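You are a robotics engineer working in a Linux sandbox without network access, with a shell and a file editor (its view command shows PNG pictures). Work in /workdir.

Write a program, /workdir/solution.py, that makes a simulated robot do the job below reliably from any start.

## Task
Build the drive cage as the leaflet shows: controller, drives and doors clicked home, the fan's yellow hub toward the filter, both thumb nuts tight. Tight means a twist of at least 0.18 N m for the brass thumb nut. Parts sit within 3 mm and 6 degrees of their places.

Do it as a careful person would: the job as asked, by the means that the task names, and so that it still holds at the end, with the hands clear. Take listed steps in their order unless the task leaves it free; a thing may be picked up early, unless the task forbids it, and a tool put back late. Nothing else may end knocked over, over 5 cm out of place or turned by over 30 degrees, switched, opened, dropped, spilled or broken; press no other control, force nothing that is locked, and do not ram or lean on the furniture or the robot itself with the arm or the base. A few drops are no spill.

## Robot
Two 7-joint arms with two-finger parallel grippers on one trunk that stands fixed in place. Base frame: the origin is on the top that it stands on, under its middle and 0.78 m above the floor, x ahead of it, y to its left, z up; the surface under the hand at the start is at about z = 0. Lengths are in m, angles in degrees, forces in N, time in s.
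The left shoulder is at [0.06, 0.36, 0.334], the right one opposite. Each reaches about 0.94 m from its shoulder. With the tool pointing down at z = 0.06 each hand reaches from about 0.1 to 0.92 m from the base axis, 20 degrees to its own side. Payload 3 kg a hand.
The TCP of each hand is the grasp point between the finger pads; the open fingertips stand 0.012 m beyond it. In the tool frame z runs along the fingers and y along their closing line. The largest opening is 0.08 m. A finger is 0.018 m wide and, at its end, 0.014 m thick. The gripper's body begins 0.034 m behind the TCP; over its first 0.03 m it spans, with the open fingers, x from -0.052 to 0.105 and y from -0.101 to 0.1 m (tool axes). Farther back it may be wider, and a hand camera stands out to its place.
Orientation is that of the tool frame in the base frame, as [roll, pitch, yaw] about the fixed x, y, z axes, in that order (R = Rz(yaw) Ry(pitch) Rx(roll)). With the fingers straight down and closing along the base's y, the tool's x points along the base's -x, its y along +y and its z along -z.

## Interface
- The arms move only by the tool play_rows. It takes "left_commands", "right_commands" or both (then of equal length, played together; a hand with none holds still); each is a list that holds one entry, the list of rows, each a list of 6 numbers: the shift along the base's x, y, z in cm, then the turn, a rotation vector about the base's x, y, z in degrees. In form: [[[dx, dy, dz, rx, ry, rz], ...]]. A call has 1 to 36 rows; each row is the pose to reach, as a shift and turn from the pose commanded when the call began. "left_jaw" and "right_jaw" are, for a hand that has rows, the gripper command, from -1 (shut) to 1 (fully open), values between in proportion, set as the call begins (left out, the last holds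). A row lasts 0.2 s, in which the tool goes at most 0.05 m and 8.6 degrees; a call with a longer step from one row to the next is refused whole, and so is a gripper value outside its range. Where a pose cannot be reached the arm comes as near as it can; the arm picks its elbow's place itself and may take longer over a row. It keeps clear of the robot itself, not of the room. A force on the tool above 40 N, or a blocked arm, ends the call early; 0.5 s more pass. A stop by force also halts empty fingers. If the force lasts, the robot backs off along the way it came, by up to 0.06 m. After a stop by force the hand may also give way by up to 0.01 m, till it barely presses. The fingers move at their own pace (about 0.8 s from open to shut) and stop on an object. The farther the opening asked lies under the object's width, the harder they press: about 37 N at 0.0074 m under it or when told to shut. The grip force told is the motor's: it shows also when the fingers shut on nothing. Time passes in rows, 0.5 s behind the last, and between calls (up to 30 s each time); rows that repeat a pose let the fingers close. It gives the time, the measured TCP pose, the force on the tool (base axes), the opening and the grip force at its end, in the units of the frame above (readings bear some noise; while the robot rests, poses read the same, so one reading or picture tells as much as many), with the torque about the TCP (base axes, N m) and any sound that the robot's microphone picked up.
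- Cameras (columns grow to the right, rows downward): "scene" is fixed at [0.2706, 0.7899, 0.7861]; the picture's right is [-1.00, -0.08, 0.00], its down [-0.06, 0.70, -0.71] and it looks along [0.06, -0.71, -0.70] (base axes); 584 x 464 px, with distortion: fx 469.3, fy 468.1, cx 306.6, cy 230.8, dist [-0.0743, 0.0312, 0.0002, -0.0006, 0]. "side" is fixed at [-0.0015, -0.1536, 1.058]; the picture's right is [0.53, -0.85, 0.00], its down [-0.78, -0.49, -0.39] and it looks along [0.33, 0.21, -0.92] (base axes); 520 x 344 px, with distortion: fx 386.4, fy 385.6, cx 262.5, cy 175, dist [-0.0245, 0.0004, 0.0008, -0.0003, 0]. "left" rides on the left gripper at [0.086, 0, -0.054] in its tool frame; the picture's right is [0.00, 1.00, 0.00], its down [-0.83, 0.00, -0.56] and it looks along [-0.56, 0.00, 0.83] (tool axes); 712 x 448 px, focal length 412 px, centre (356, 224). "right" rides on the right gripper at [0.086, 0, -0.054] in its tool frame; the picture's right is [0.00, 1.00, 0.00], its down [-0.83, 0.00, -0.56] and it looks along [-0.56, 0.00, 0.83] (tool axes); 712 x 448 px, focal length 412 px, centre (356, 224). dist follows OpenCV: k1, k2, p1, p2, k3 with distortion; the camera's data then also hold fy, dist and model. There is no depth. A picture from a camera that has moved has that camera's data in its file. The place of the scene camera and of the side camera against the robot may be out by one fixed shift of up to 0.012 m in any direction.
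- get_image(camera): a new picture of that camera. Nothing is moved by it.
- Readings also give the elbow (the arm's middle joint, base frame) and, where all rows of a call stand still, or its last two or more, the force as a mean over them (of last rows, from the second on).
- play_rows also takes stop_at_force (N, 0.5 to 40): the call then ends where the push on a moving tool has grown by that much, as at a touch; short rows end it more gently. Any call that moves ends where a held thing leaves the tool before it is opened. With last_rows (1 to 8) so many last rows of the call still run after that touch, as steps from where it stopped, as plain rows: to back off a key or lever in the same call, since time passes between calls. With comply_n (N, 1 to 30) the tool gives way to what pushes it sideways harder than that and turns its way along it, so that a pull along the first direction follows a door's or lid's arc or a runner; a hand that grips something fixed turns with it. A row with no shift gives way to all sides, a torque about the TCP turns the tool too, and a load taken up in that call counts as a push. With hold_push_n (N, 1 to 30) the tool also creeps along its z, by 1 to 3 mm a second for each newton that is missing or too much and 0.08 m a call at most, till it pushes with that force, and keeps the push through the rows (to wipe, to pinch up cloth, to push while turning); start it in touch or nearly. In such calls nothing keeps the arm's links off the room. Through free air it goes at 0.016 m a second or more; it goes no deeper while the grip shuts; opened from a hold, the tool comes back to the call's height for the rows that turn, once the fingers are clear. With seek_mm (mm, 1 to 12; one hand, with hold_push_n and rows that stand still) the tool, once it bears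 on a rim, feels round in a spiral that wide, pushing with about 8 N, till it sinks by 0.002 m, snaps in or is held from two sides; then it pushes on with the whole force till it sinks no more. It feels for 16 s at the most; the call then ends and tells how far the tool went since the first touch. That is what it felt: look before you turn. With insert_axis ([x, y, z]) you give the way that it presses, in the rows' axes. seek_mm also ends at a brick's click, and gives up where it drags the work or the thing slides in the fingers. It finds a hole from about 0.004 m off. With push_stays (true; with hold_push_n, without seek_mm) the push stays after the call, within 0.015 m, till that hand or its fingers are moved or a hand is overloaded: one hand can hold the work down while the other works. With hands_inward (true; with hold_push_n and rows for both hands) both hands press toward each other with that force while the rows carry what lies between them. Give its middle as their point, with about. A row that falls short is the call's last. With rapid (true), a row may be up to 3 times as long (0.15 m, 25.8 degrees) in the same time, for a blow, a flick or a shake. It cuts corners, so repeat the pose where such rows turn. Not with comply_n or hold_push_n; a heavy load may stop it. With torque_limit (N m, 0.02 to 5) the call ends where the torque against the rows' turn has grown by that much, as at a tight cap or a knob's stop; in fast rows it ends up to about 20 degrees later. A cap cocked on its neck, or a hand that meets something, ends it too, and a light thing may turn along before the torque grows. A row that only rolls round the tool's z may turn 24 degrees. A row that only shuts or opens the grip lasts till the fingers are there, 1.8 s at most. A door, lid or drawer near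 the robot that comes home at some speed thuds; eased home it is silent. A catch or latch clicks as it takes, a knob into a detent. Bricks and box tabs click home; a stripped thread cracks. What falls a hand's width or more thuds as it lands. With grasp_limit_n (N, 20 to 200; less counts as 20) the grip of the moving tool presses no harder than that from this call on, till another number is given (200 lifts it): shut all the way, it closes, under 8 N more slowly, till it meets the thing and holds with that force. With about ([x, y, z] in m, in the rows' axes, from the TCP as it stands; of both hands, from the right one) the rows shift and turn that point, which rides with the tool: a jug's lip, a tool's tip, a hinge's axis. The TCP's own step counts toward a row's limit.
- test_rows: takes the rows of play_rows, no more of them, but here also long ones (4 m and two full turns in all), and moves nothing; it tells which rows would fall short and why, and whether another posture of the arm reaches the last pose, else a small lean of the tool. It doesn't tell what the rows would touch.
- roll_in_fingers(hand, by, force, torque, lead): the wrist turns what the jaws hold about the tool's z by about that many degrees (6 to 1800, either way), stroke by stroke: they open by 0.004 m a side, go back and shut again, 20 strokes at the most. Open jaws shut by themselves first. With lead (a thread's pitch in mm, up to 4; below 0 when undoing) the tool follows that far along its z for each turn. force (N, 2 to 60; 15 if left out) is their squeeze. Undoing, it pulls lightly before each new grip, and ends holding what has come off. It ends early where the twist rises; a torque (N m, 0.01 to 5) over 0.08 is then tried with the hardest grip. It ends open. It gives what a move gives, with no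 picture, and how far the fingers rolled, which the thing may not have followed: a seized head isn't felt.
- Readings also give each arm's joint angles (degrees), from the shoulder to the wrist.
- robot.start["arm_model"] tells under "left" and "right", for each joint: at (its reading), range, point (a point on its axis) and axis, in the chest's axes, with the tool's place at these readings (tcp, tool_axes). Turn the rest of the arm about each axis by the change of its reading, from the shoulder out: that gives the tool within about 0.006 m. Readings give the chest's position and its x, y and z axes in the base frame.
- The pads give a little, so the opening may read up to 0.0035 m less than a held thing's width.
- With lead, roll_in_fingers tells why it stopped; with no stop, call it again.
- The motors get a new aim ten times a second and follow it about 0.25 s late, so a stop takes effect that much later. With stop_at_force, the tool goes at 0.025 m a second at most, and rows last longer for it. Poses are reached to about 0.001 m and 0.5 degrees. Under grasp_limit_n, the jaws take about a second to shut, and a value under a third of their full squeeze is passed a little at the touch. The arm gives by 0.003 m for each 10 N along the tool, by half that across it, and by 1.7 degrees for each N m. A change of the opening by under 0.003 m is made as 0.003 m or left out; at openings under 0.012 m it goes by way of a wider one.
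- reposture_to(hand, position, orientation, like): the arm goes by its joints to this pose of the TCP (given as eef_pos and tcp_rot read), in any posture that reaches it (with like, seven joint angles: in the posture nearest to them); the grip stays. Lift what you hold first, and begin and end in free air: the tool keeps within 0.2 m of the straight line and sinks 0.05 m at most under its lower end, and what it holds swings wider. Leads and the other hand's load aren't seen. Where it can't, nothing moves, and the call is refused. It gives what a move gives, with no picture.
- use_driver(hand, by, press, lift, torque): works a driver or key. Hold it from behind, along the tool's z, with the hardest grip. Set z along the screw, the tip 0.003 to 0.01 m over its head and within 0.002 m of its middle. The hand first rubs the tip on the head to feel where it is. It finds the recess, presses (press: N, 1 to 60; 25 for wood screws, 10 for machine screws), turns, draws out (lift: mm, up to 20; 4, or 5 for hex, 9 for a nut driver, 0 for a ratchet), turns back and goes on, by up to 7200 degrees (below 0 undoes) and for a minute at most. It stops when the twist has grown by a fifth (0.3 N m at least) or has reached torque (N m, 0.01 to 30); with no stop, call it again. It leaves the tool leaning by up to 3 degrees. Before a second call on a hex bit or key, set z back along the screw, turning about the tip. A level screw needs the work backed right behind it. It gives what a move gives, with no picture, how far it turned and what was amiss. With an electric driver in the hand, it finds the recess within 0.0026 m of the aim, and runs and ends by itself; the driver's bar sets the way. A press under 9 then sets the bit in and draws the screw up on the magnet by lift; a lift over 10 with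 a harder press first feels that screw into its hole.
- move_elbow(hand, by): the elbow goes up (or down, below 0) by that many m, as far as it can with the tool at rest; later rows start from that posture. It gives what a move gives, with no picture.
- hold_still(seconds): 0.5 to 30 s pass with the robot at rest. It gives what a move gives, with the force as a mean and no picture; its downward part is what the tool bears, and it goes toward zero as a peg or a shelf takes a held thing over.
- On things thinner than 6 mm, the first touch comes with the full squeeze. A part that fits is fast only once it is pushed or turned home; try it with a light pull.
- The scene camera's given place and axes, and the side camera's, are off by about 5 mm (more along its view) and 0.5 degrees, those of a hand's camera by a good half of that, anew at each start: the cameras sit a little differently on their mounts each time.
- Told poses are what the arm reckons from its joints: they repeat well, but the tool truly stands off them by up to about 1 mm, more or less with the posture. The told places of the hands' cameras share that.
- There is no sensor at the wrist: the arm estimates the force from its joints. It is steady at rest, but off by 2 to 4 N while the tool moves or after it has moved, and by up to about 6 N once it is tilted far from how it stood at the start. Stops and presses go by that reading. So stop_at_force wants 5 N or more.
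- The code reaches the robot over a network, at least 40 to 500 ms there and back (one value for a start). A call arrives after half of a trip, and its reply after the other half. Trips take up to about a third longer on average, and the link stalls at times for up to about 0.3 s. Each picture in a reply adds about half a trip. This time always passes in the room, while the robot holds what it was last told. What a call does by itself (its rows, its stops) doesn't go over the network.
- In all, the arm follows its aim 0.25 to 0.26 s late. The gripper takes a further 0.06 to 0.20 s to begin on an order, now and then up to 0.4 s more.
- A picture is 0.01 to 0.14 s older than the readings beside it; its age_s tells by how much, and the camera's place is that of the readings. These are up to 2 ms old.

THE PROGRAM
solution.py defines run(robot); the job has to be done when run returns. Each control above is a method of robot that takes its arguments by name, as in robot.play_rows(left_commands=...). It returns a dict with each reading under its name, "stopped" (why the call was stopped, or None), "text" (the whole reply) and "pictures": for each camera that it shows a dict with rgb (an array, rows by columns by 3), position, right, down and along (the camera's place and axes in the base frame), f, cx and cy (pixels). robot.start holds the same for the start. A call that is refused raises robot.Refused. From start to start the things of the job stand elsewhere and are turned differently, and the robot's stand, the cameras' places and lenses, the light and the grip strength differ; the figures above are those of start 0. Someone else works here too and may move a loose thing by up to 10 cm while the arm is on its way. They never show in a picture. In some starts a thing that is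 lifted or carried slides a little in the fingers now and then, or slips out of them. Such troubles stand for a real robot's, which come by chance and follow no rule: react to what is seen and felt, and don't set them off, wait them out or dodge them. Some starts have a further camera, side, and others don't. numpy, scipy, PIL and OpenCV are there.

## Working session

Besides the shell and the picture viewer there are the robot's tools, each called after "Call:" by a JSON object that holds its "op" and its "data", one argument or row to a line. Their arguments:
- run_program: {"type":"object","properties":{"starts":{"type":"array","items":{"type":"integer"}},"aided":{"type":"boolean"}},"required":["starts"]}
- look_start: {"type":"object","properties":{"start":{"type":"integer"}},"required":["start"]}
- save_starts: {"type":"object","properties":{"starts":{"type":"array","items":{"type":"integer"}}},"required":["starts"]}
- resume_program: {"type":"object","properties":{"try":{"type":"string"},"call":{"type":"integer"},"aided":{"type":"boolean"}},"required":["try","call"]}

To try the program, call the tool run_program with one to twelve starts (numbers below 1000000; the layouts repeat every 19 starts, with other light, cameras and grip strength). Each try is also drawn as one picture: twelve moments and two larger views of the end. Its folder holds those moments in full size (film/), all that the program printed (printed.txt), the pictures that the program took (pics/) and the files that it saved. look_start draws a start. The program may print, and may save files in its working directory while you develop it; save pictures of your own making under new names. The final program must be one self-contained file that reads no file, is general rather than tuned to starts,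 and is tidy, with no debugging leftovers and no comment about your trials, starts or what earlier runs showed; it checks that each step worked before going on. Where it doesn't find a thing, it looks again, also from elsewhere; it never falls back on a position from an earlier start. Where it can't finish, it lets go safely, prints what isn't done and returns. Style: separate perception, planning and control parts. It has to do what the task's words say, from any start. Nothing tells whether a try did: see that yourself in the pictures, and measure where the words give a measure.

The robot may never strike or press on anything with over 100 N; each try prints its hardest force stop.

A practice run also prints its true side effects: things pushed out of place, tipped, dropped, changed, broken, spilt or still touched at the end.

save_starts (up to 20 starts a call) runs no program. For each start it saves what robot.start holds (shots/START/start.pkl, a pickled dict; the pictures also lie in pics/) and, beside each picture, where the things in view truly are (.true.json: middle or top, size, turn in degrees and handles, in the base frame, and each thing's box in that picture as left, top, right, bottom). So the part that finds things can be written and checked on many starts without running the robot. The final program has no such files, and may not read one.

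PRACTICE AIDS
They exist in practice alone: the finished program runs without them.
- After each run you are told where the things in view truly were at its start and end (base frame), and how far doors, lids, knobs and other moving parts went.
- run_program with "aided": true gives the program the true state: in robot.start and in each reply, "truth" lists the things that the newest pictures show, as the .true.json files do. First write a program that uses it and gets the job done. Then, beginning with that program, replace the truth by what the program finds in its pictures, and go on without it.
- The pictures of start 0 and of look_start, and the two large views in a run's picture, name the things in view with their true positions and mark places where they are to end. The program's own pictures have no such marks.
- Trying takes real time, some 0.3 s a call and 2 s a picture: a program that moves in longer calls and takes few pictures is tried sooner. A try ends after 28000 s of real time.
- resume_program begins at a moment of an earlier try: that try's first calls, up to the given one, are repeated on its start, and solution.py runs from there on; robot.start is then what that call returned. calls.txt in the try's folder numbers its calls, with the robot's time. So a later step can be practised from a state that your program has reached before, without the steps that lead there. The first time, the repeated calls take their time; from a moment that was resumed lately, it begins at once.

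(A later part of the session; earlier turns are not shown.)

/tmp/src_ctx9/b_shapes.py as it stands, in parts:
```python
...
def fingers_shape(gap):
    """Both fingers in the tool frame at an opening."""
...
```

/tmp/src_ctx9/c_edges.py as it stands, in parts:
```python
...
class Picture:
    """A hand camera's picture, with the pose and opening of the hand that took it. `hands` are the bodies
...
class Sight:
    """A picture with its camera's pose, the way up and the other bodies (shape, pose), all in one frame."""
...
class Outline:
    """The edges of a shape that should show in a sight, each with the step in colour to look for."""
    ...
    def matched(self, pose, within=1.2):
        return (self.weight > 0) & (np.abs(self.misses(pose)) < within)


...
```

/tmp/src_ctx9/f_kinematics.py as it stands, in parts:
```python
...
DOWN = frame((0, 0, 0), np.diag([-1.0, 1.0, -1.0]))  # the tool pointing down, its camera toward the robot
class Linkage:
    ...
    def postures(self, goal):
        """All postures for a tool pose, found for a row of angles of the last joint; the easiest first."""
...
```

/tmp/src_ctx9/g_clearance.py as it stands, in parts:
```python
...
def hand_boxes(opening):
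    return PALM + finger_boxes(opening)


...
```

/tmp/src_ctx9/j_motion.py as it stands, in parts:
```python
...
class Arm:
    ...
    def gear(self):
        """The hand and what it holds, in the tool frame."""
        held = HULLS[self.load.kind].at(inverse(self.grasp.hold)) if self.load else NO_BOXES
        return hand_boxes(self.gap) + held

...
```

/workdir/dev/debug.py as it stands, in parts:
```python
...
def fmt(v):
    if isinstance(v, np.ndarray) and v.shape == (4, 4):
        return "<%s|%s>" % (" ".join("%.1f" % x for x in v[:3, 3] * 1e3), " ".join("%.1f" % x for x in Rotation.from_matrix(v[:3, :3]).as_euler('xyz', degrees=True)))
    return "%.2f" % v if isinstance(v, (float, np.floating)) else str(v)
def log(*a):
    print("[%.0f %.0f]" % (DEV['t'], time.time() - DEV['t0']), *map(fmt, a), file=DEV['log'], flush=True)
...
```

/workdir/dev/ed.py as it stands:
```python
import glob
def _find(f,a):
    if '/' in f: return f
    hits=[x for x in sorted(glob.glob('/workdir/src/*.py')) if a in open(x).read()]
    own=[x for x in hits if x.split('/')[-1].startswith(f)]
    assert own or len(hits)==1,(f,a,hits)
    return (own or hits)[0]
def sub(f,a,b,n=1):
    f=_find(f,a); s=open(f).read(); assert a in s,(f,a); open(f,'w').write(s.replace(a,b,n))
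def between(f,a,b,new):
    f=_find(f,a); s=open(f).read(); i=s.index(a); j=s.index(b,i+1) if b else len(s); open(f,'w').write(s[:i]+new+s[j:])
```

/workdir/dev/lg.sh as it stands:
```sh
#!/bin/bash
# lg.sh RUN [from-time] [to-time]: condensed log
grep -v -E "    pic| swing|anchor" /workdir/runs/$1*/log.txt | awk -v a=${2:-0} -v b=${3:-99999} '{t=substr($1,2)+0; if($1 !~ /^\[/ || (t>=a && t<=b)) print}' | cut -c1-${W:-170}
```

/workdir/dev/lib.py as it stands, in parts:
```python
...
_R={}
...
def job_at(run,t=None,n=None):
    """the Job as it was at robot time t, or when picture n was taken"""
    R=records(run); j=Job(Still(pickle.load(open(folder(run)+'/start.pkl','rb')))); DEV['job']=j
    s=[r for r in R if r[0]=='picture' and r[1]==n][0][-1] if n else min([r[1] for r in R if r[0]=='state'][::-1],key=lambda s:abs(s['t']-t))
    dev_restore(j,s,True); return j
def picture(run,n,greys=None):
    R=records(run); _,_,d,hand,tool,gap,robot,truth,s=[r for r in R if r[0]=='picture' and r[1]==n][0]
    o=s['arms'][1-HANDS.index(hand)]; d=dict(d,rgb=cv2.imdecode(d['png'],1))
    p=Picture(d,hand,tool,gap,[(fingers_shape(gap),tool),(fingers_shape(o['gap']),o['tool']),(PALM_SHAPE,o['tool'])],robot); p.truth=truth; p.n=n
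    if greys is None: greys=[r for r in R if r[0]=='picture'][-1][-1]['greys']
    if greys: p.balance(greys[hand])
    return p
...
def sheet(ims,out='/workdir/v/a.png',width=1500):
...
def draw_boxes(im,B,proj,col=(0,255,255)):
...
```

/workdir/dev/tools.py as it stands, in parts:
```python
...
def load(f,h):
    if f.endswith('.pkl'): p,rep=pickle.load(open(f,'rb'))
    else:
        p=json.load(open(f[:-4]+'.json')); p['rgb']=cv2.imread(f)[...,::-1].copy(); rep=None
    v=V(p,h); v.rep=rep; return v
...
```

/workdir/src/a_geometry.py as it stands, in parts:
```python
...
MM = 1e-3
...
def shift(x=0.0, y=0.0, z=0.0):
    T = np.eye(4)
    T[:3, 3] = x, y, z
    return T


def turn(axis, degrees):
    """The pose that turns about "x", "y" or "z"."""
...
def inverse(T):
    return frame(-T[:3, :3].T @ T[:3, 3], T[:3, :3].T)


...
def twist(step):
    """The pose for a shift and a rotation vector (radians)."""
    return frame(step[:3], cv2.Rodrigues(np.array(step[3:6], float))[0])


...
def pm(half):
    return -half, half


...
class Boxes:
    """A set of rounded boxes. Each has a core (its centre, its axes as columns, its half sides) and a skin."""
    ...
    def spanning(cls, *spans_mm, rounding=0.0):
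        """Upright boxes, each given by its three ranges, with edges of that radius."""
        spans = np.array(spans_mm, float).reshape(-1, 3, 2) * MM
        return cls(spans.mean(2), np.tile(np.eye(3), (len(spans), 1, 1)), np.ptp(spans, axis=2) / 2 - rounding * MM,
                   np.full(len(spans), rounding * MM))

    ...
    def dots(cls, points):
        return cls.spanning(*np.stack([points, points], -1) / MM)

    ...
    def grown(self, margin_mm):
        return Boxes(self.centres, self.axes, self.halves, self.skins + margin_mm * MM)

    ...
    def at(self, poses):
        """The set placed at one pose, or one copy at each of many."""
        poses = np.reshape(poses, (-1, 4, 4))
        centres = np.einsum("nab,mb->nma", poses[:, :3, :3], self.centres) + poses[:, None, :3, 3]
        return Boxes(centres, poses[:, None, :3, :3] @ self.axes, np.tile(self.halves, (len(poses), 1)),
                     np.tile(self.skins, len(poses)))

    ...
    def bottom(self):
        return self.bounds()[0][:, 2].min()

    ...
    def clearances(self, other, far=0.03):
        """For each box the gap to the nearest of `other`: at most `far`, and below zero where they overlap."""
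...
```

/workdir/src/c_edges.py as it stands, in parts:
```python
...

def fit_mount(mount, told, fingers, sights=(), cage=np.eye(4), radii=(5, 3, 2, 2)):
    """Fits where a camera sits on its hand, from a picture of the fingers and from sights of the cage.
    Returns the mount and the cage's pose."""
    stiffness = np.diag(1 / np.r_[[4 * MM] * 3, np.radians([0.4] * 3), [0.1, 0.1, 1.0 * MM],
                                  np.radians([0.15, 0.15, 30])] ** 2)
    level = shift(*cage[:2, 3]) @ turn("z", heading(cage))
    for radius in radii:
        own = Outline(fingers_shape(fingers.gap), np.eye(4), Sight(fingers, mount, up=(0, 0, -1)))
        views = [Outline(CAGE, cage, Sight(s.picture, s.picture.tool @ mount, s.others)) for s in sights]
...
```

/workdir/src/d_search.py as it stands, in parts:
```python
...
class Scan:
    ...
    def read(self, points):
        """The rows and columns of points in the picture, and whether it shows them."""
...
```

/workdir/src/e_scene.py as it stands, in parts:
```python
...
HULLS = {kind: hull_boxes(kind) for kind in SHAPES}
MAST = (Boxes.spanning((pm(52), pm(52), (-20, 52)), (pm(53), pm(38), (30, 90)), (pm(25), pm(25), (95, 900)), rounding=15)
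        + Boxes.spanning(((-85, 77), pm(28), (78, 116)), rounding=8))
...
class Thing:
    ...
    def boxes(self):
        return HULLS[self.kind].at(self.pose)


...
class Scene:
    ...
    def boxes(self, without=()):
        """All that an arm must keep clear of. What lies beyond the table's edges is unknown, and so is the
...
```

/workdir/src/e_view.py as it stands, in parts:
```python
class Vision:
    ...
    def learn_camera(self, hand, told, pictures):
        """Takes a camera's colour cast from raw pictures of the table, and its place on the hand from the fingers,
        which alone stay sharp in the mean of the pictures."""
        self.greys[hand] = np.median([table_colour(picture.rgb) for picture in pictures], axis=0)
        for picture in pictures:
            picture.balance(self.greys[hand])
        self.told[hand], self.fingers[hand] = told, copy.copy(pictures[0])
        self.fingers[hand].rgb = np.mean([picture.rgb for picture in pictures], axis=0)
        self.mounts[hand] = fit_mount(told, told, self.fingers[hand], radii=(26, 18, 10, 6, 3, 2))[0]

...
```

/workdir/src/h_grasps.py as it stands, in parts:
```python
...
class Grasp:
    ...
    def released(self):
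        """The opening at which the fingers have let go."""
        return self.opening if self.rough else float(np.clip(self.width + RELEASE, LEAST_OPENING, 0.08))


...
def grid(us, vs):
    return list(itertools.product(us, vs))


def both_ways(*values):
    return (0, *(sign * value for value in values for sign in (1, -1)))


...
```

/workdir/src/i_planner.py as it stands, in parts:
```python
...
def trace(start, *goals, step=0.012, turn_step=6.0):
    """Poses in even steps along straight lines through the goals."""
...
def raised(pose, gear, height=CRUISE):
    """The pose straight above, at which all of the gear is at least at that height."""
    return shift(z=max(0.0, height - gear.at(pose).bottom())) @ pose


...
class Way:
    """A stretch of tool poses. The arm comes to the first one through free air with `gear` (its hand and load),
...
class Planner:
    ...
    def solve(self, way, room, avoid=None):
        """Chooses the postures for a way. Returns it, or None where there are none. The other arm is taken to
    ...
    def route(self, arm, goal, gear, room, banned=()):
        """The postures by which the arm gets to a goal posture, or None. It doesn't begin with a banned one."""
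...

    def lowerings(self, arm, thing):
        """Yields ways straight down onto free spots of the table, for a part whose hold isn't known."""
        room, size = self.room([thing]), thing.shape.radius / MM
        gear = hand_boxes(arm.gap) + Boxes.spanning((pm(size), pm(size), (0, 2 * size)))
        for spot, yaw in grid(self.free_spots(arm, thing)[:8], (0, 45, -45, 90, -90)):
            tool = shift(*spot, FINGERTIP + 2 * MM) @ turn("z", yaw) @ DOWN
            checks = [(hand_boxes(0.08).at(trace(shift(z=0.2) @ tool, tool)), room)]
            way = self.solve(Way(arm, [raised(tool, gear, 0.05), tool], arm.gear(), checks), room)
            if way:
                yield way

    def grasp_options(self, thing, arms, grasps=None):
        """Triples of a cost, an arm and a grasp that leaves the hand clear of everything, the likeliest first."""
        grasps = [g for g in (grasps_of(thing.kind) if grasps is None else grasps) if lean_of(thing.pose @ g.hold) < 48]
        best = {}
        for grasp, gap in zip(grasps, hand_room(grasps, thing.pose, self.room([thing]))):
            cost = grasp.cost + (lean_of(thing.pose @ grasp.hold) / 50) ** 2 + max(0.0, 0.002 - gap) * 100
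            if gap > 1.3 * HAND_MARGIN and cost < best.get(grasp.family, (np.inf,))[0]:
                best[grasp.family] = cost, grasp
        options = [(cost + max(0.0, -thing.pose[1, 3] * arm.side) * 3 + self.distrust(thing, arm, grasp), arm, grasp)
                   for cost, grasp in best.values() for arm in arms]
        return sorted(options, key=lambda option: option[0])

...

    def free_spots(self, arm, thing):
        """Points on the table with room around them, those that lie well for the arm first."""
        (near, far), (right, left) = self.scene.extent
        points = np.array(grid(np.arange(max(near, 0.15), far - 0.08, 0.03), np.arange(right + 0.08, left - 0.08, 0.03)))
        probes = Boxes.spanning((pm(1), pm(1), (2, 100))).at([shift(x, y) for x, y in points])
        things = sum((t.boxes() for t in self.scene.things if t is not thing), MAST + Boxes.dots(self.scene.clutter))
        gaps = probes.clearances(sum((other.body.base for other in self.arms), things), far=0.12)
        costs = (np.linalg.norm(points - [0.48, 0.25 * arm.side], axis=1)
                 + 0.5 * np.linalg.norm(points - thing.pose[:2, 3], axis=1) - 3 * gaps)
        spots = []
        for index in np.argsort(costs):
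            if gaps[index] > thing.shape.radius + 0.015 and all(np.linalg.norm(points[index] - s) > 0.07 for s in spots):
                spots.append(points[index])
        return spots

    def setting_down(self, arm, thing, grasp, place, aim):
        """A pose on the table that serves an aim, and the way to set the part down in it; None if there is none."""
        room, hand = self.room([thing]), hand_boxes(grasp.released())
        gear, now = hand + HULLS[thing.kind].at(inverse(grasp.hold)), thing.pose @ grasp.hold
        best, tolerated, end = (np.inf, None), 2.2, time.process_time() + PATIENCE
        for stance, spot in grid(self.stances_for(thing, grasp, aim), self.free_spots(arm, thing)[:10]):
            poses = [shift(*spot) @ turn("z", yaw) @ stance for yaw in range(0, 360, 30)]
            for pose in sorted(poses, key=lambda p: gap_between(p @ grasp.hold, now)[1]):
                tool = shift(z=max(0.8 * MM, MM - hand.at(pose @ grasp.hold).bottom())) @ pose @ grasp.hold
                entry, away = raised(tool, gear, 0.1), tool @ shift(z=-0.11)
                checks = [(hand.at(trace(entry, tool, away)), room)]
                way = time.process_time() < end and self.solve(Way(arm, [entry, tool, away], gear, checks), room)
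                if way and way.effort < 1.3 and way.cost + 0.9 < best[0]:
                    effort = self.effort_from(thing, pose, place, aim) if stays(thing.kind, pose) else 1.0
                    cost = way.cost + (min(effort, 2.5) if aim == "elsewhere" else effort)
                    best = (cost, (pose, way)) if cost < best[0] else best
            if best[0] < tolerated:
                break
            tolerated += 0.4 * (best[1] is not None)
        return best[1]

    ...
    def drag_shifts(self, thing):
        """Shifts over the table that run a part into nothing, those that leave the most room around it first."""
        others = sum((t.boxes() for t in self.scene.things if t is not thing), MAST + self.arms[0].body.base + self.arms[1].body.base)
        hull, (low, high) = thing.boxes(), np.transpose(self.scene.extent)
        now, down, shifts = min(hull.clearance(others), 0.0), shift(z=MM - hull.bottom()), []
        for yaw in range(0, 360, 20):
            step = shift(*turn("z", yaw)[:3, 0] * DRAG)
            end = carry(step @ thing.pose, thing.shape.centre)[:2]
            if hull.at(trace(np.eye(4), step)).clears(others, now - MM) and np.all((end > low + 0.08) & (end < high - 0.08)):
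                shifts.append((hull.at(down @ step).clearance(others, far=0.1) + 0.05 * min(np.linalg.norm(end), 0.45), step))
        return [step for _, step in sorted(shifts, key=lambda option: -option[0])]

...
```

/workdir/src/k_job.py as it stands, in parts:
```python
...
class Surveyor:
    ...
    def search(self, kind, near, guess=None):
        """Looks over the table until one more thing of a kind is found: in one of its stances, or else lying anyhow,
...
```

View /workdir/v/a.png

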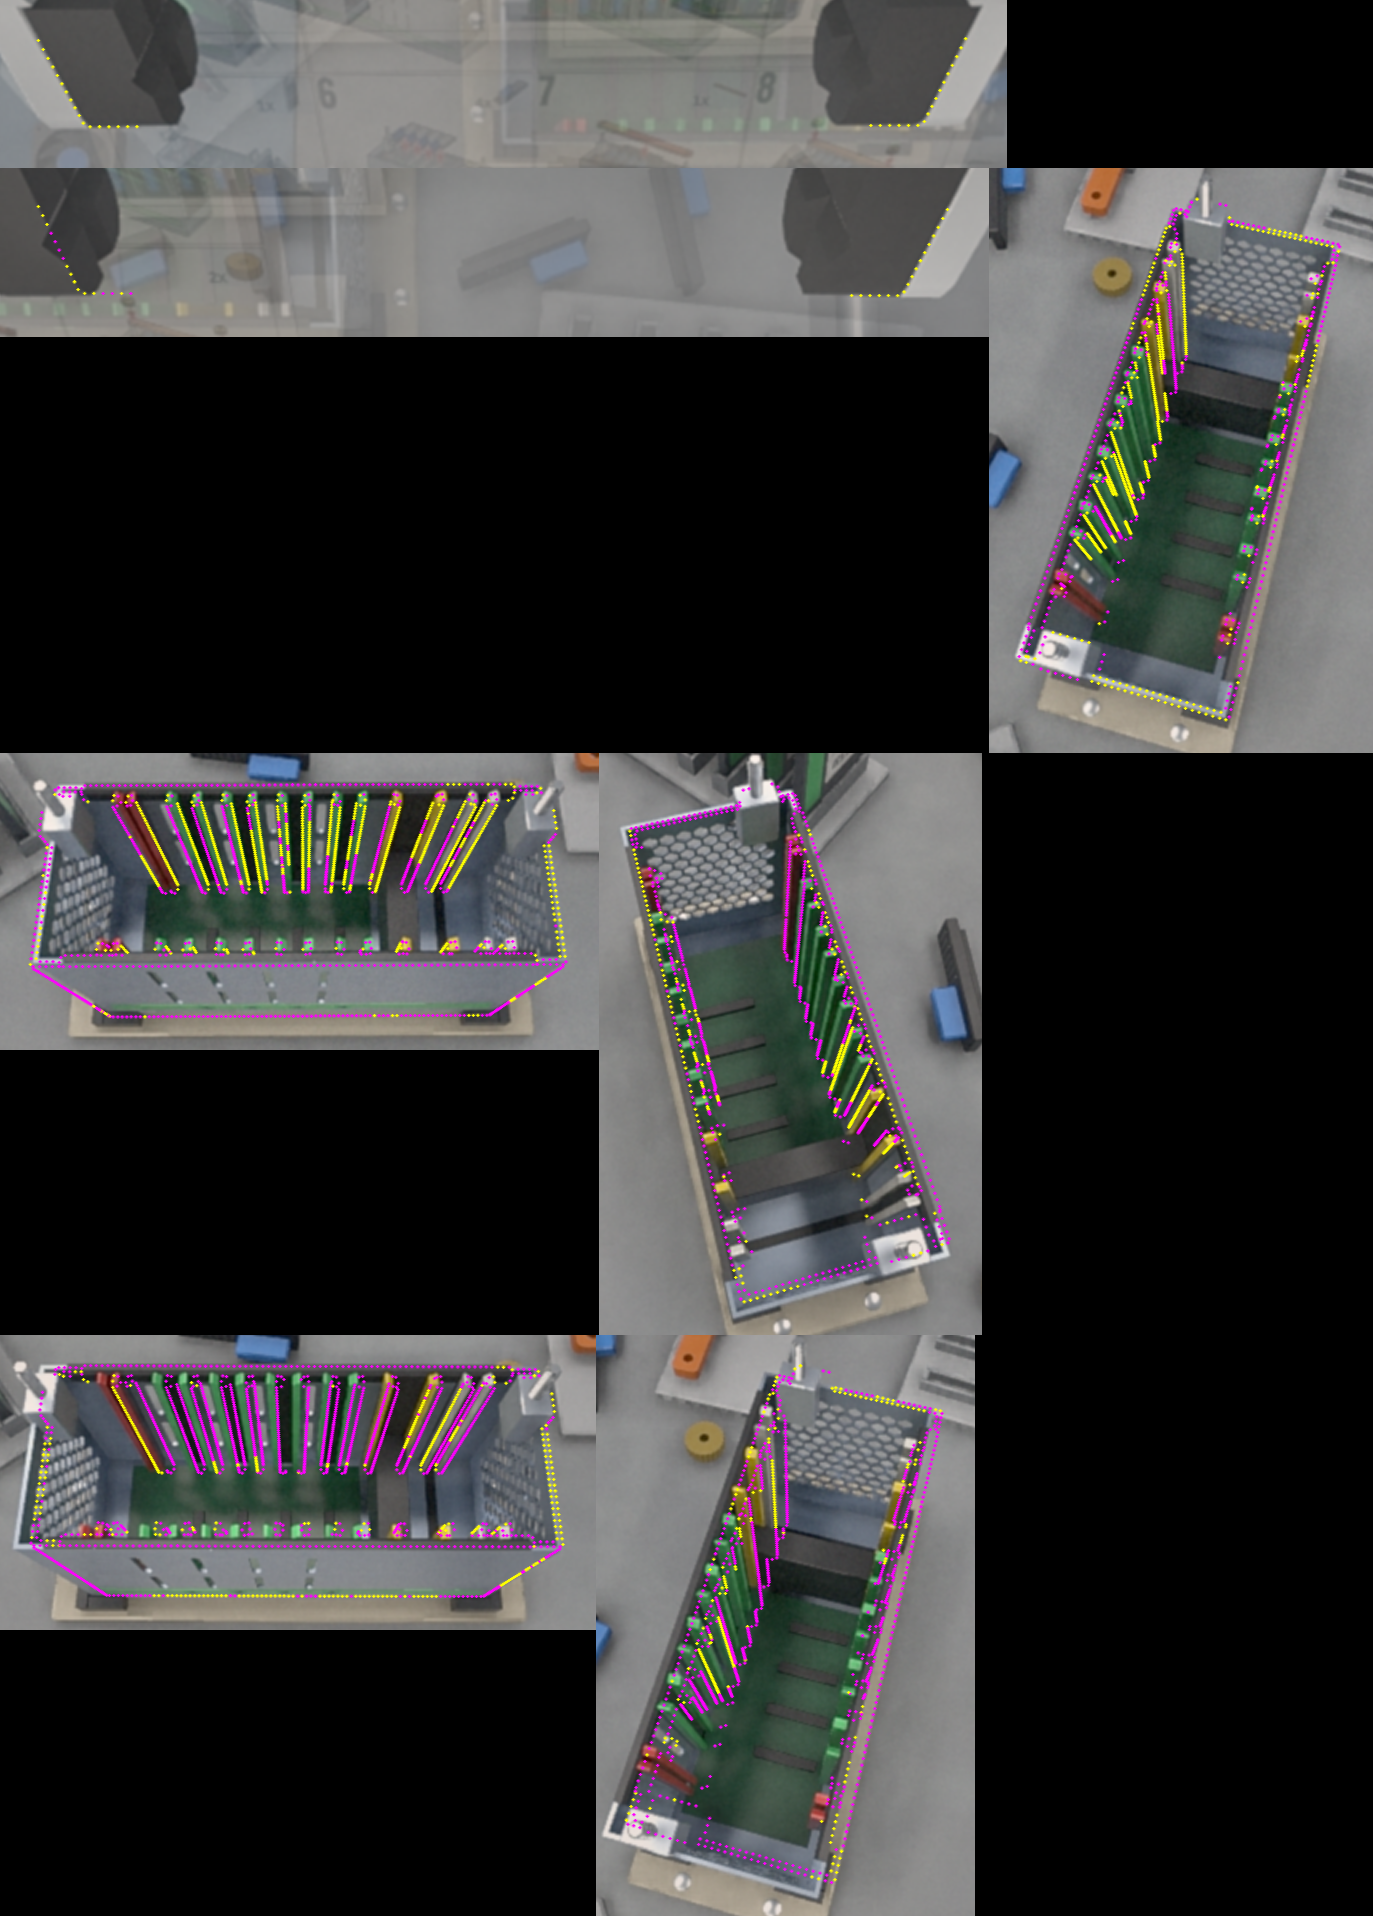

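```bash
cd /workdir; cat > dev/t_fing.py <<'E'
# t_fing.py: caches the mean finger pictures of all runs
exec(open('/workdir/dev/lib.py').read())
out={}
if os.path.exists('/workdir/dev/fingers.pkl'): out=pickle.load(open('/workdir/dev/fingers.pkl','rb'))
for d in sorted(glob.glob('/workdir/runs/03[5-9]*')+glob.glob('/workdir/runs/0[4-9]*')):
    run=os.path.basename(d)
    if run in out or not os.path.exists(d+'/record.pkl') or 'mount left' not in open(d+'/log.txt').read(): continue
    R=[]
    with open(d+'/record.pkl','rb') as f:
        while sum(r[0]=='picture' for r in R)<19:
            try: R.append(pickle.load(f))
            except EOFError: break
    _R[run]=R; last=[r for r in R if r[0]=='picture'][-1][-1]
    j=job_at(run,n=8); greys=last['greys']; e={}
    k=open(d+'/log.txt').read().split('extent')[0].count('    pic ')
    ps=[picture(run,i+1,greys) for i in range(k)]
    for a in j.arms:
        own=[p for p in ps if p.hand==a.hand][:4]; f=copy.copy(own[0]); f.rgb=np.mean([p.rgb for p in own],axis=0).astype(np.float16); f.hands=[]; f.robot=[]
        e[a.hand]=(a.mount,last['mounts'][a.hand],f.__dict__)
    out[run]=e; _R.clear()
pickle.dump(out,open('/workdir/dev/fingers.pkl','wb'))
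for run,e in out.items(): print(run,*[fmt(inverse(t)@m) for t,m,f in e.values()])
E
OMP_NUM_THREADS=1 python3 dev/t_fing.py
```

```text
036_start11 <0.3 -2.1 0.9|0.1 -0.2 0.1> <1.6 -2.2 -1.0|-0.1 -0.2 0.1>
036_start12 <0.7 -2.0 -4.5|-0.1 -0.0 -0.0> <-1.9 0.5 5.8|-0.2 -0.2 0.0>
036_start13 <-1.1 -0.0 -6.8|-0.2 0.0 -0.1> <0.8 -1.4 6.5|0.2 -0.2 0.2>
036_start3 <1.0 0.1 0.7|0.2 -0.1 0.1> <-2.4 -3.3 -3.1|0.0 0.0 0.2>
036_start7 <-0.3 -2.9 -1.6|-0.0 -0.2 -0.2> <-1.6 -0.5 -5.7|0.1 -0.0 0.3>
036_start9 <0.2 2.7 0.3|-0.4 0.2 -0.1> <0.8 2.2 -4.1|0.2 -0.0 -0.1>
037_start14 <-0.8 -0.1 0.2|-0.2 0.2 0.0> <-0.5 0.2 5.8|0.3 -0.1 -0.1>
037_start15 <-2.7 -0.2 5.0|0.3 0.2 0.3> <-1.3 0.1 1.7|0.0 -0.1 -0.0>
037_start16 <0.9 -1.8 0.6|-0.2 0.1 0.0> <1.1 0.5 3.9|0.5 -0.1 0.1>
037_start17 <-2.3 0.7 2.5|-0.2 -0.5 0.2> <0.9 3.4 -1.1|0.0 0.1 -0.1>
037_start18 <0.8 -0.8 2.7|-0.1 0.1 0.1> <0.6 -1.1 -4.0|-0.3 -0.1 -0.1>
038_start22 <0.7 -1.3 0.2|0.1 0.2 -0.1> <0.2 1.4 2.5|0.2 -0.0 -0.1>
038_start31 <1.1 -0.5 -3.3|0.1 -0.1 -0.3> <1.4 2.2 -1.6|0.2 0.1 -0.3>
038_start33 <1.3 -3.0 2.3|0.3 -0.1 -0.3> <0.2 0.3 3.1|0.1 0.2 -0.5>
038_start34 <0.2 1.0 5.6|0.1 -0.1 -0.1> <0.7 1.3 -2.7|-0.1 -0.1 0.0>
038_start35 <0.0 0.1 2.1|0.2 0.2 0.0> <-2.8 0.6 2.3|0.1 0.3 -0.3>
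038_start36 <-0.9 -1.8 -3.3|-0.2 0.1 -0.1> <-1.3 -3.0 -1.7|-0.1 -0.0 -0.2>
038_start37 <-1.9 -1.3 0.1|-0.0 0.0 0.1> <3.0 -0.9 -1.2|0.1 -0.2 -0.1>
```

```bash
cd /workdir; python3 - <<'E'
exec(open('dev/ed.py').read())
sub('c_','''def fit_mount(mount, told''','''def find_mount(told, fingers):
    """Where a camera sits on its hand, from a picture of the fingers alone. It is sought around the told place."""
    def merit(mount):
        outline = Outline(fingers_shape(fingers.gap), np.eye(4), Sight(fingers, mount, up=(0, 0, -1)))
        outline.search(np.eye(4), 2)
        return (np.sum(outline.weight * outline.matched(np.eye(4))) / (len(outline.ids) + 6)
                - np.linalg.norm((inverse(told) @ mount)[:3, 3] / [0.06, 0.06, 0.15]))

    starts = itertools.product(np.array([0, -4, 4]) * MM, np.array([0, -4, 4]) * MM, np.arange(-12, 13, 4) * MM)
    return max((fit_mount(told @ shift(*start), told, fingers, radii=(18, 10, 5, 2))[0] for start in starts), key=merit)


def fit_mount(mount, told''')
sub('e_view','''fit_mount(told, told, self.fingers[hand], radii=(26, 18, 10, 6, 3, 2))[0]''','''find_mount(told, self.fingers[hand])''')
E
cat > dev/t_fing2.py <<'E'
exec(open('/workdir/dev/lib.py').read())
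D=pickle.load(open('/workdir/dev/fingers.pkl','rb')); rnd=np.random.default_rng(int(sys.argv[1])); S=float(sys.argv[2]); out=[]; t0=time.time()
for run,e in D.items():
    for h,(told,m,d) in e.items():
        f=Picture.__new__(Picture); f.__dict__.update(d); f.rgb=f.rgb.astype(np.float32)
        t=told if not S else m@shift(*rnd.normal(size=3)*[1.6,1.6,4]*MM*S)@twist(np.r_[0,0,0,rnd.normal(size=3)*np.radians(.3)])
        r=find_mount(t,f); err=np.linalg.norm((inverse(m)@r)[:3,3])*1e3; out.append(err)
        if err>1.5: print(run,h,'told->true',fmt(inverse(t)@m),'found',fmt(inverse(t)@r))
print(len(out),np.median(out),np.max(out),(time.time()-t0)/len(out))
E
export OMP_NUM_THREADS=1; python3 dev/t_fing2.py 0 0 & python3 dev/t_fing2.py 1 1.5 > /tmp/o1; wait; cat /tmp/o1
```

```text
038_start37 right told->true <3.0 -0.9 -1.2|0.1 -0.2 -0.1> found <-2.1 2.2 8.1|0.1 0.0 0.1>
36 0.34828027315887383 11.097977533013959 3.0154010918405323
038_start35 left told->true <-1.2 -0.3 5.6|-0.9 -0.3 0.3> found <-1.8 1.1 5.1|0.0 0.0 0.2>
038_start37 right told->true <-1.2 1.5 1.4|0.2 0.0 0.4> found <-6.0 4.4 10.9|0.1 0.1 0.5>
36 0.5885585018438205 10.94251420844782 3.0792803830570645
```

```bash
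cd /workdir; W=200 dev/lg.sh 038_start37 470 640 | grep -v "=== fill" | grep -v "truth" | head -50
```

```text
[472 565]   tumbled <180.4 55.2 49.4|0.5 -0.5 -92.2> 8.37 0.99 1202 <179.7 55.2 49.7|-0.1 -0.0 -90.2> 30.00
[472 565]   tumbled <179.4 50.0 63.2|0.3 -3.9 -97.0> 7.61 0.99 1202 <179.7 55.2 49.7|-0.1 -0.0 -90.2> 30.00
[472 565]   tumbled <179.7 54.3 50.1|-178.3 2.1 86.2> 3.60 0.66 816 <179.8 55.2 50.0|-179.9 0.0 89.8> 30.00
[472 566]   tumbled <180.0 47.3 49.1|6.1 0.0 -110.7> 8.30 0.99 1203 <179.7 55.2 49.7|-0.1 -0.0 -90.2> 30.00
[472 566]   tumbled <187.1 50.8 52.7|13.7 -3.6 -93.3> 8.19 0.99 1202 <179.7 55.2 49.7|-0.1 -0.0 -90.2> 30.00
[472 566]   tumbled <179.8 51.3 62.5|-179.4 -1.1 81.9> 3.32 0.66 819 <179.8 55.2 50.0|-179.9 0.0 89.8> 30.00
[472 566]   tumbled <181.5 58.3 49.1|2.8 -4.8 -72.4> 8.43 0.99 1202 <179.7 55.2 49.7|-0.1 -0.0 -90.2> 30.00
[472 566]   tumbled <169.3 52.9 51.4|-6.3 -1.4 -97.8> 8.20 0.99 1203 <179.7 55.2 49.7|-0.1 -0.0 -90.2> 30.00
[472 567]   tumbled <175.4 53.2 63.3|-18.4 6.8 -96.3> 4.15 0.21 251 <176.4 53.8 54.2|-8.9 3.2 -94.5> 30.00
[472 567]   tumbled <180.5 44.2 72.3|-178.0 -1.0 71.8> 1.60 0.27 331 <180.4 48.2 64.1|-178.0 -2.0 79.5> 30.00
[472 567] fallen drive <176.1 53.0 52.2|0.6 -2.5 -89.9> (0.9872695395458537, 1202, np.float64(0.0842933909560401)) <179.7 55.2 49.7|-0.1 -0.0 -90.2>
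[472 569] pick drive left <430.9 216.1 58.0|0.1 -0.1 -52.5> hold <0.0 0.0 43.0|180.0 0.0 90.0> 0.02
[485 572] track drive 0.80 131 <-0.8 -0.3 0.0|-0.1 0.1 0.9>
[489 576] track drive 0.64 163 <0.5 -0.1 0.0|-0.1 -0.0 -1.1>
[498 578]  grip 6.60 7.00 [ 2.6  3.  -0.1]
[508 581]  observer <336.7 -87.7 326.9|-180.0 20.7 -90.0>
[508 591]  held 0.61 355 <1.2 -4.2 2.4|0.7 -1.7 0.4>
[519 596]  held 0.67 249 <0.5 0.4 -2.4|0.4 -0.9 0.0>
[519 596]  miss 3.40 <0.8 0.4 -2.5|0.4 -1.2 0.0>
[522 598]  held 0.71 262 <0.2 0.1 -0.4|-0.1 -0.1 0.3>
[522 598]  miss 0.46 <0.2 0.2 -0.2|-0.0 -0.0 0.3>
[527 600]    ! play_rows stopped in row 4 (left hand): FORCE (line)  [3.6 2.9 0.5] [ 0.4 -1.6  1.7]
[527 600]  lowered 107.26 28.00 0.00 [3.6 2.9 0.5]
[530 601]    ! play_rows stopped in row 4 (left hand): FORCE (line)  [-1.3  1.3  2. ] [-0.2 -0.9  1.4]
[530 601]  lowered 107.04 28.00 -1.00 [-1.3  1.3  2. ]
[534 602]    ! play_rows stopped in row 3 (left hand): FORCE (line)  [3.1 1.7 0.8] [ 0.  -0.6  1.2]
[534 602]  lowered 106.94 28.00 1.00 [3.1 1.7 0.8]
[537 603]    ! play_rows stopped in row 4 (left hand): FORCE (line)  [ 0.5  3.1 -0.5] [ 0.4 -0.4  1.5]
[537 603]  lowered 106.94 28.00 0.00 [ 0.5  3.1 -0.5]
[537 603] TROUBLE it caught on the way in
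[547 607]  observer <337.6 -87.8 327.1|-180.0 20.6 -90.2>
[547 617]  held 0.69 333 <-0.1 0.7 4.3|0.7 0.4 0.4>
[559 623]  held 0.70 256 <0.2 -0.4 -3.5|0.1 -0.1 -0.2>
[559 623]  miss 4.12 <0.6 -0.4 -4.0|0.1 0.1 0.1>
[562 626]  held 0.70 266 <0.2 -0.2 -0.4|0.1 -0.2 -0.2>
[562 626]  miss 1.03 <0.2 0.5 -0.7|0.2 -0.1 -0.1>
[568 627]    ! play_rows stopped in row 4 (left hand): FORCE (line)  [-0.3  0.4  1.6] [ 1.7 -1.8  2.3]
[568 627]  lowered 107.72 28.00 0.00 [-0.3  0.4  1.6]
[570 628]    ! play_rows stopped in row 2 (left hand): FORCE (line)  [1.8 2.5 1.3] [ 1.7 -1.8  2.2]
[570 628]  lowered 107.43 28.00 -1.00 [1.8 2.5 1.3]
[573 629]    ! play_rows stopped in row 3 (left hand): FORCE (line)  [-0.8  3.   1.6] [ 1.4 -1.6  2.4]
[573 629]  lowered 107.33 28.00 1.00 [-0.8  3.   1.6]
[576 630]    ! play_rows stopped in row 2 (left hand): FORCE (line)  [ 1.1  1.8 -1.1] [ 1.4 -1.6  2.4]
[576 630]  lowered 107.13 28.00 0.00 [ 1.1  1.8 -1.1]
[576 630] TROUBLE it caught on the way in
[580 632] TROUBLE there is no room to set it down
[583 633] TROUBLE there is no room to set it down
[587 634] TROUBLE there is no room to set it down
[590 636] TROUBLE there is no room to set it down
[594 637] TROUBLE there is no room to set it down
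```

```bash
cd /workdir; cat > /tmp/t1.py <<'E'
exec(open('/workdir/dev/lib.py').read())
j=job_at('038_start37',t=590.); _R.clear(); P=j.planner; arm=j.arms[0]; t=arm.load
print(j.scene.extent,len(j.scene.clutter),fmt(arm.tool),arm.q)
print(np.round(P.free_spots(arm,t),3))
for w in itertools.islice(P.lowerings(arm,t),8):
    room=P.room([t]); print(fmt(w.poses[0]),round(w.cost,2),P.route(arm,w.postures[0],arm.gear(),room) is not None)
E
OMP_NUM_THREADS=1 python3 /tmp/t1.py
```

```text
[(np.float64(-0.025), np.float64(0.825)), (np.float64(-0.5649999999999998), np.float64(0.4850000000000011))] 677 <342.5 80.5 282.5|-177.3 2.0 -0.6> [  34.3  -21.2   10.4  147.7    3.8   56.5 -138.9]
[[ 0.24  0.23]
 [ 0.18  0.17]
 [ 0.69 -0.18]
 [ 0.69 -0.28]
 [ 0.6  -0.36]
 [ 0.57 -0.46]
 [ 0.42 -0.48]
 [ 0.66 -0.42]]
```

```bash
cd /workdir; cat > /tmp/t1.py <<'E'
exec(open('/workdir/dev/lib.py').read())
j=job_at('038_start37',t=590.); _R.clear(); P=j.planner; arm=j.arms[0]; t=arm.load
res=.002; im=np.full((500,750,3),90,np.uint8)
pr=lambda X:(np.c_[(.8-X[:,1])/res,(.9-X[:,0])/res],np.ones(len(X),bool))
for th in j.scene.things: draw_boxes(im,th.boxes(),pr)
draw_boxes(im,MAST+j.arms[0].body.base+j.arms[1].body.base,pr,(255,255,0))
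for u in pr(j.scene.clutter)[0]: cv2.circle(im,tuple(u.astype(int)),2,(0,0,255),-1)
for s in P.free_spots(arm,t): cv2.circle(im,tuple(pr(np.array([s]))[0][0].astype(int)),5,(0,255,0),-1)
f=cv2.imread('/workdir/runs/038_start37/film.png'); print(f.shape)
g=sorted(glob.glob('/workdir/runs/038_start37/film/*')); print(g[-3:])
sheet([im,cv2.imread(g[-1])])
E
OMP_NUM_THREADS=1 python3 /tmp/t1.py
```

```text
(1000, 1280, 3)
['/workdir/runs/038_start37/film/09_429s.png', '/workdir/runs/038_start37/film/10_508s.png', '/workdir/runs/038_start37/film/11_622s.png']
```

View /workdir/v/a.png

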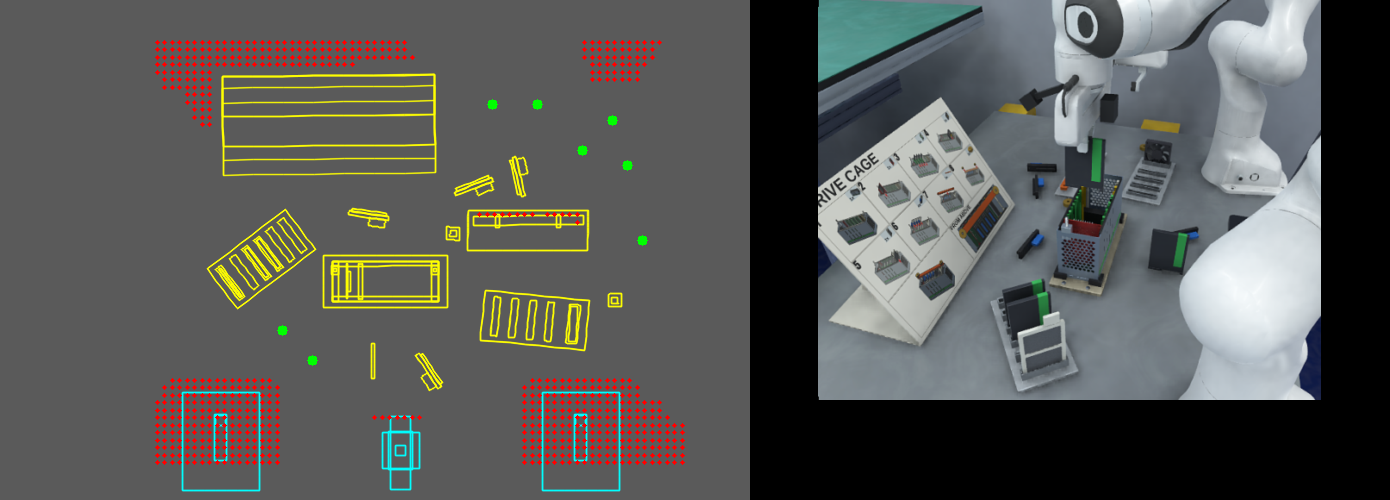

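```bash
cd /workdir; python3 - <<'E'
exec(open('dev/ed.py').read())
between('i_','    def lowerings(self','    def grasp_options','''    def lowerings(self, arm, thing):
        """Yields ways straight down onto free spots of the table, for a part whose hold isn't known."""
        room, others, size = self.room([thing]), self.neighbours(thing), thing.shape.radius / MM
        gear = hand_boxes(arm.gap) + Boxes.spanning((pm(size), pm(size), (0, 2 * size)))
        for spots in np.split(self.free_spots(arm, thing), [4, 10]):
            for lean, spot, yaw in itertools.product(both_ways(25), spots, both_ways(45, 90, 135) + (180,)):
                tool = shift(*spot) @ turn("z", yaw) @ turn("y", lean) @ DOWN
                tool = shift(z=2 * MM - hand_boxes(0.08).at(tool).bottom()) @ tool
                down = trace(shift(z=0.2) @ tool, tool)
                checks = [(hand_boxes(0.08).at(down), room), (arm.gear().grown(10).at(down), others)]
                if way := self.solve(Way(arm, [raised(tool, gear, 0.05), tool], arm.gear(), checks), room):
                    yield way

''')
between('i_','    def free_spots(self','    def setting_down','''    def neighbours(self, thing):
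        """The room of all else that stands on the table."""
        fixed = sum((arm.body.base for arm in self.arms), MAST + Boxes.dots(self.scene.clutter))
        return sum((other.boxes() for other in self.scene.things if other is not thing), fixed)

    def free_spots(self, arm, thing):
        """Points on the table with room around them: those that have the most and lie well for the arm first."""
        (near, far), (right, left) = self.scene.extent
        points = np.array(grid(np.arange(max(near, 0.15), far - 0.08, 0.03), np.arange(right + 0.08, left - 0.08, 0.03)))
        probes = Boxes.spanning((pm(1), pm(1), (2, 100))).at([shift(x, y) for x, y in points])
        gaps, spots = probes.clearances(self.neighbours(thing), far=0.12), []
        costs = (np.linalg.norm(points - [0.48, 0.25 * arm.side], axis=1) - 3 * gaps
                 + 0.5 * np.linalg.norm(points - thing.pose[:2, 3], axis=1) + 0.3 * (gaps < thing.shape.radius + 0.015))
        for index in np.argsort(costs):
            if gaps[index] > thing.shape.radius / 2 + 0.02 and all(np.linalg.norm(points[index] - s) > 0.07 for s in spots):
                spots.append(points[index])
        return np.reshape(spots, (-1, 2))

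''')
sub('i_','''        room, hand = self.room([thing]), hand_boxes(grasp.released())
        gear, now = hand''','''        room, others, hand = self.room([thing]), self.neighbours(thing), hand_boxes(grasp.released())
        gear, now = hand''')
sub('i_','''                checks = [(hand.at(trace(entry, tool, away)), room)]
                way = time''','''                checks = [(hand.at(trace(entry, tool, away)), room), (HULLS[thing.kind].grown(12).at(pose), others)]
                way = time''')
sub('i_','self.free_spots(arm, thing)[:10]','self.free_spots(arm, thing)[:12]')
sub('i_','''        others = sum((t.boxes() for t in self.scene.things if t is not thing), MAST + self.arms[0].body.base + self.arms[1].body.base)
        hull, (low, high) = thing.boxes(), np.transpose(self.scene.extent)''','''        others, hull, (low, high) = self.neighbours(thing), thing.boxes(), np.transpose(self.scene.extent)''')
E
cat > /tmp/t1.py <<'E'
exec(open('/workdir/dev/lib.py').read())
j=job_at('038_start37',t=590.); _R.clear(); P=j.planner; arm=j.arms[0]; t=arm.load
print(np.round(P.free_spots(arm,t),3).tolist())
t0=time.time()
for w in itertools.islice(P.lowerings(arm,t),5):
    room=P.room([t]); print(fmt(w.poses[0]),round(w.cost,2),P.route(arm,w.postures[0],arm.gear(),room) is not None,time.time()-t0)
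E
OMP_NUM_THREADS=1 python3 /tmp/t1.py
```

```text
[[0.24, 0.235], [0.18, 0.175], [0.48, 0.355], [0.69, -0.185], [0.69, -0.275], [0.45, -0.035], [0.21, 0.325], [0.6, -0.365], [0.27, 0.385], [0.57, -0.455], [0.42, -0.485], [0.6, -0.125], [0.18, -0.125], [0.66, -0.425], [0.54, -0.305], [0.21, -0.455]]
<180.0 175.0 186.7|180.0 -25.0 90.0> 2.83 True 0.20625805854797363
<480.0 355.0 186.7|180.0 -25.0 180.0> 0.6 True 0.2584562301635742
<450.0 -35.0 172.3|180.0 0.0 -0.0> 0.14 True 0.4509928226470947
<180.0 -125.0 172.3|180.0 0.0 180.0> 0.81 True 0.9897317886352539
<180.0 -125.0 172.3|180.0 0.0 135.0> 0.77 True 1.0274088382720947
```

```bash
cd /workdir; W=200 dev/lg.sh 038_start34 100 420 | grep -v "=== fill" | grep -v tumbled | head -80
```

```text
[102 270] facing controller [(np.int64(509), np.int64(19))]
[102 272] pick controller left <280.7 391.7 63.1|0.1 -0.3 -115.8> hold <0.0 0.0 49.0|-180.0 -34.0 -90.0> 0.02
[108 275] track controller 0.85 86 <-0.8 -0.9 -0.0|-0.1 0.3 0.3>
[108 275]       truth controller err [ 0.3 -0.1  0. ] yaw -115.0 tilt 1
[112 277] track controller 0.74 154 <-0.1 -0.0 0.0|-0.0 0.1 0.3>
[112 277]       truth controller err [ 0.3 -0.   0.1] yaw -115.0 tilt 1
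[118 279]  grip 7.30 8.00 [3.4 0.4 1.5]
[122 282]    ! play_rows stopped in row 4 (left hand): the held thing left the tool; the commanded pose is now the measured one  [ 1.1 -0.1  0.3] [-0.1  1.6  0.1]
[122 282] TROUBLE the left arm was stopped: stopped in row 4 (left hand): the held thing left the tool; the commanded pose is now the measured one
[155 307] fallen controller <280.7 393.2 67.1|0.2 0.1 -115.3> (0.7620528172492028, 410, np.float64(0.08656105955124276)) <284.0 384.7 56.7|0.1 25.9 -114.3>
[155 307]       truth controller err [ 0.  -0.3 -0.3] yaw -114.0 tilt 26
[171 314] facing controller [(0, 0)]
[182 320] facing controller [(np.int64(817), np.int64(0))]
[182 330] pick controller left <284.0 384.7 56.7|0.1 25.9 -114.3> hold <-4.7 -7.7 58.0|149.0 32.4 77.7> 0.02
[192 334] track controller 0.66 125 <-0.0 0.1 0.6|-0.2 -0.1 -0.0>
[192 334]       truth controller err [ 0.  -0.5  0.3] yaw -114.0 tilt 26
[196 339] track controller 0.64 291 <-0.3 0.5 0.2|0.0 0.0 0.1>
[196 339]       truth controller err [ 0.5 -0.6  0.6] yaw -114.0 tilt 26
[201 341]    ! play_rows stopped in row 3 (left hand): FORCE (line)  [ 3.3 -1.4  3.9] [-0.3 -0.6  0.1]
[201 341] TROUBLE the fingers met something
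[206 355] pick controller left <284.5 384.4 57.6|-0.0 25.8 -114.2> hold <-5.1 -0.0 61.1|145.2 40.3 65.8> 0.02
[214 359] track controller 0.82 172 <-0.2 0.7 -0.3|0.3 0.1 -0.1>
[214 359]       truth controller err [ 1.3 -0.6  0.4] yaw -114.0 tilt 26
[218 363] track controller 0.63 263 <0.3 -1.5 -0.3|-0.2 -0.1 -0.1>
[218 363]       truth controller err [-0.1 -0.1 -0. ] yaw -114.0 tilt 26
[223 365]    ! play_rows stopped in row 3 (left hand): FORCE (line)  [ 3.3 -0.9  5.5] [-0.2 -1.   1. ]
[223 365] TROUBLE the fingers met something
[227 375] pick controller right <283.9 384.9 57.0|-0.0 25.9 -114.4> hold <-4.3 7.8 58.2|153.8 9.0 85.6> 0.02
[246 383] track controller 0.50 148 <-0.1 -0.4 0.6|-0.1 -0.0 -0.1>
[246 383]       truth controller err [-0.6 -0.1  0.6] yaw -114.0 tilt 26
[250 386] track controller 0.56 261 <0.7 -0.0 -3.2|1.5 -0.0 -1.0>
[250 386]       truth controller err [-0.3  0.7 -2.6] yaw -114.0 tilt 26
[256 389]    ! play_rows stopped in row 4 (right hand): FORCE (line)  [ 0.   0.5 -0.4] [-0.8 -0.2  0.5]
[256 389] TROUBLE the fingers met something
[259 398] pick controller left <283.7 385.7 54.4|0.8 25.8 -115.7> hold <-5.6 0.7 61.0|-149.6 -30.9 -106.8> 0.02
[274 404] track controller 0.68 155 <-0.0 0.6 1.0|-1.2 0.3 0.7>
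[274 404]       truth controller err [ 0.1  0.  -0.7] yaw -114.0 tilt 26
[278 408] track controller 0.66 302 <-0.3 -0.1 1.2|-0.0 -0.1 0.4>
[278 408]       truth controller err [-0.1 -0.2  0.5] yaw -114.0 tilt 26
[284 410]    ! play_rows stopped in row 3 (left hand): FORCE (line)  [ 2.1 -1.3  3.5] [0.4 1.  0.6]
[284 410] TROUBLE the fingers met something
[288 426] pick controller right <283.9 384.8 56.5|0.1 25.9 -114.5> hold <-4.4 -7.8 58.1|152.7 18.0 80.9> 0.02
[303 433] track controller 0.73 121 <0.9 0.1 -1.2|0.9 -0.6 -1.1>
[303 433]       truth controller err [-0.1 -0.5 -1. ] yaw -114.0 tilt 26
[307 435] track controller 0.48 257 <-1.2 2.3 0.0|1.3 0.9 0.2>
[307 435]       truth controller err [ 2.4 -0.6 -0.4] yaw -114.0 tilt 26
[313 438]    ! play_rows stopped in row 4 (right hand): FORCE (line)  [ 0.2 -0.8 -0.3] [-0.5 -0.5  1. ]
[313 438] TROUBLE the fingers met something
[317 447] pick controller right <286.4 384.4 55.6|1.8 26.1 -115.5> hold <-12.7 10.9 43.5|179.3 6.2 174.7> 0.07
[330 452] track controller 0.98 196 <0.1 -2.9 1.3|-2.1 -0.1 0.9>
[330 452]       truth controller err [-0.5  0.1  0.7] yaw -114.0 tilt 26
[334 454] track controller 0.98 397 <-0.2 0.2 0.6|-0.0 -0.1 0.1>
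[334 454]       truth controller err [-0.4 -0.   1.3] yaw -114.0 tilt 26
[341 457]  grip 69.50 70.05 [-1.9  1.3  0.5]
[345 461] set down <660.0 -185.0 48.5|0.2 26.1 -179.4>
[370 478] facing controller [(np.int64(923), np.int64(0)), (np.int64(323), np.int64(1)), (np.int64(1082), np.int64(2))]
[370 478] found controller 0.40 <636.2 -186.6 4.2|-80.5 89.8 104.9>
[370 479] track controller 0.73 392 <0.2 0.0 -0.0|0.0 0.0 0.2>
[378 483] track controller 0.76 412 <0.0 -0.0 0.2|-0.0 -0.0 -0.0>
[378 483]       truth controller err [ 0.1  0.4 -0. ] yaw -175.0 tilt 90
[378 483]       truth controller err [ 0.1  0.4 -0. ] yaw -175.0 tilt 90
[382 485] facing controller [(np.int64(1500), np.int64(0)), (np.int64(350), np.int64(9)), (np.int64(1559), np.int64(14))]
[382 485] pick controller left <636.1 -186.6 4.0|-60.7 90.0 124.6> hold <-11.2 0.0 46.0|180.0 -75.0 0.0> 0.08
[393 490] track controller 0.92 268 <-0.0 0.4 0.1|-0.2 0.1 0.0>
[393 490]       truth controller err [-0.  0.  0.] yaw -175.0 tilt 90
[400 493] track controller 0.73 492 <-0.1 -0.1 -0.0|0.0 -0.0 0.0>
[400 493]       truth controller err [0.  0.1 0.1] yaw -175.0 tilt 90
[407 495]  grip 0.00 70.00 [ 0.9 -1.   0.4]
[409 496] TROUBLE the fingers didn't close on it
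[414 498] pick controller left <636.0 -186.9 4.1|174.7 89.9 0.2> hold <-11.2 0.0 46.0|180.0 -75.0 0.0> 0.08
[415 500] track controller 0.00 0 <0.1 -0.0 0.0|-0.0 -0.1 -0.0>
[415 501] track controller 0.00 0 <0.1 -0.0 0.0|-0.0 -0.1 -0.0>
[415 501] TROUBLE it isn't where it was
```

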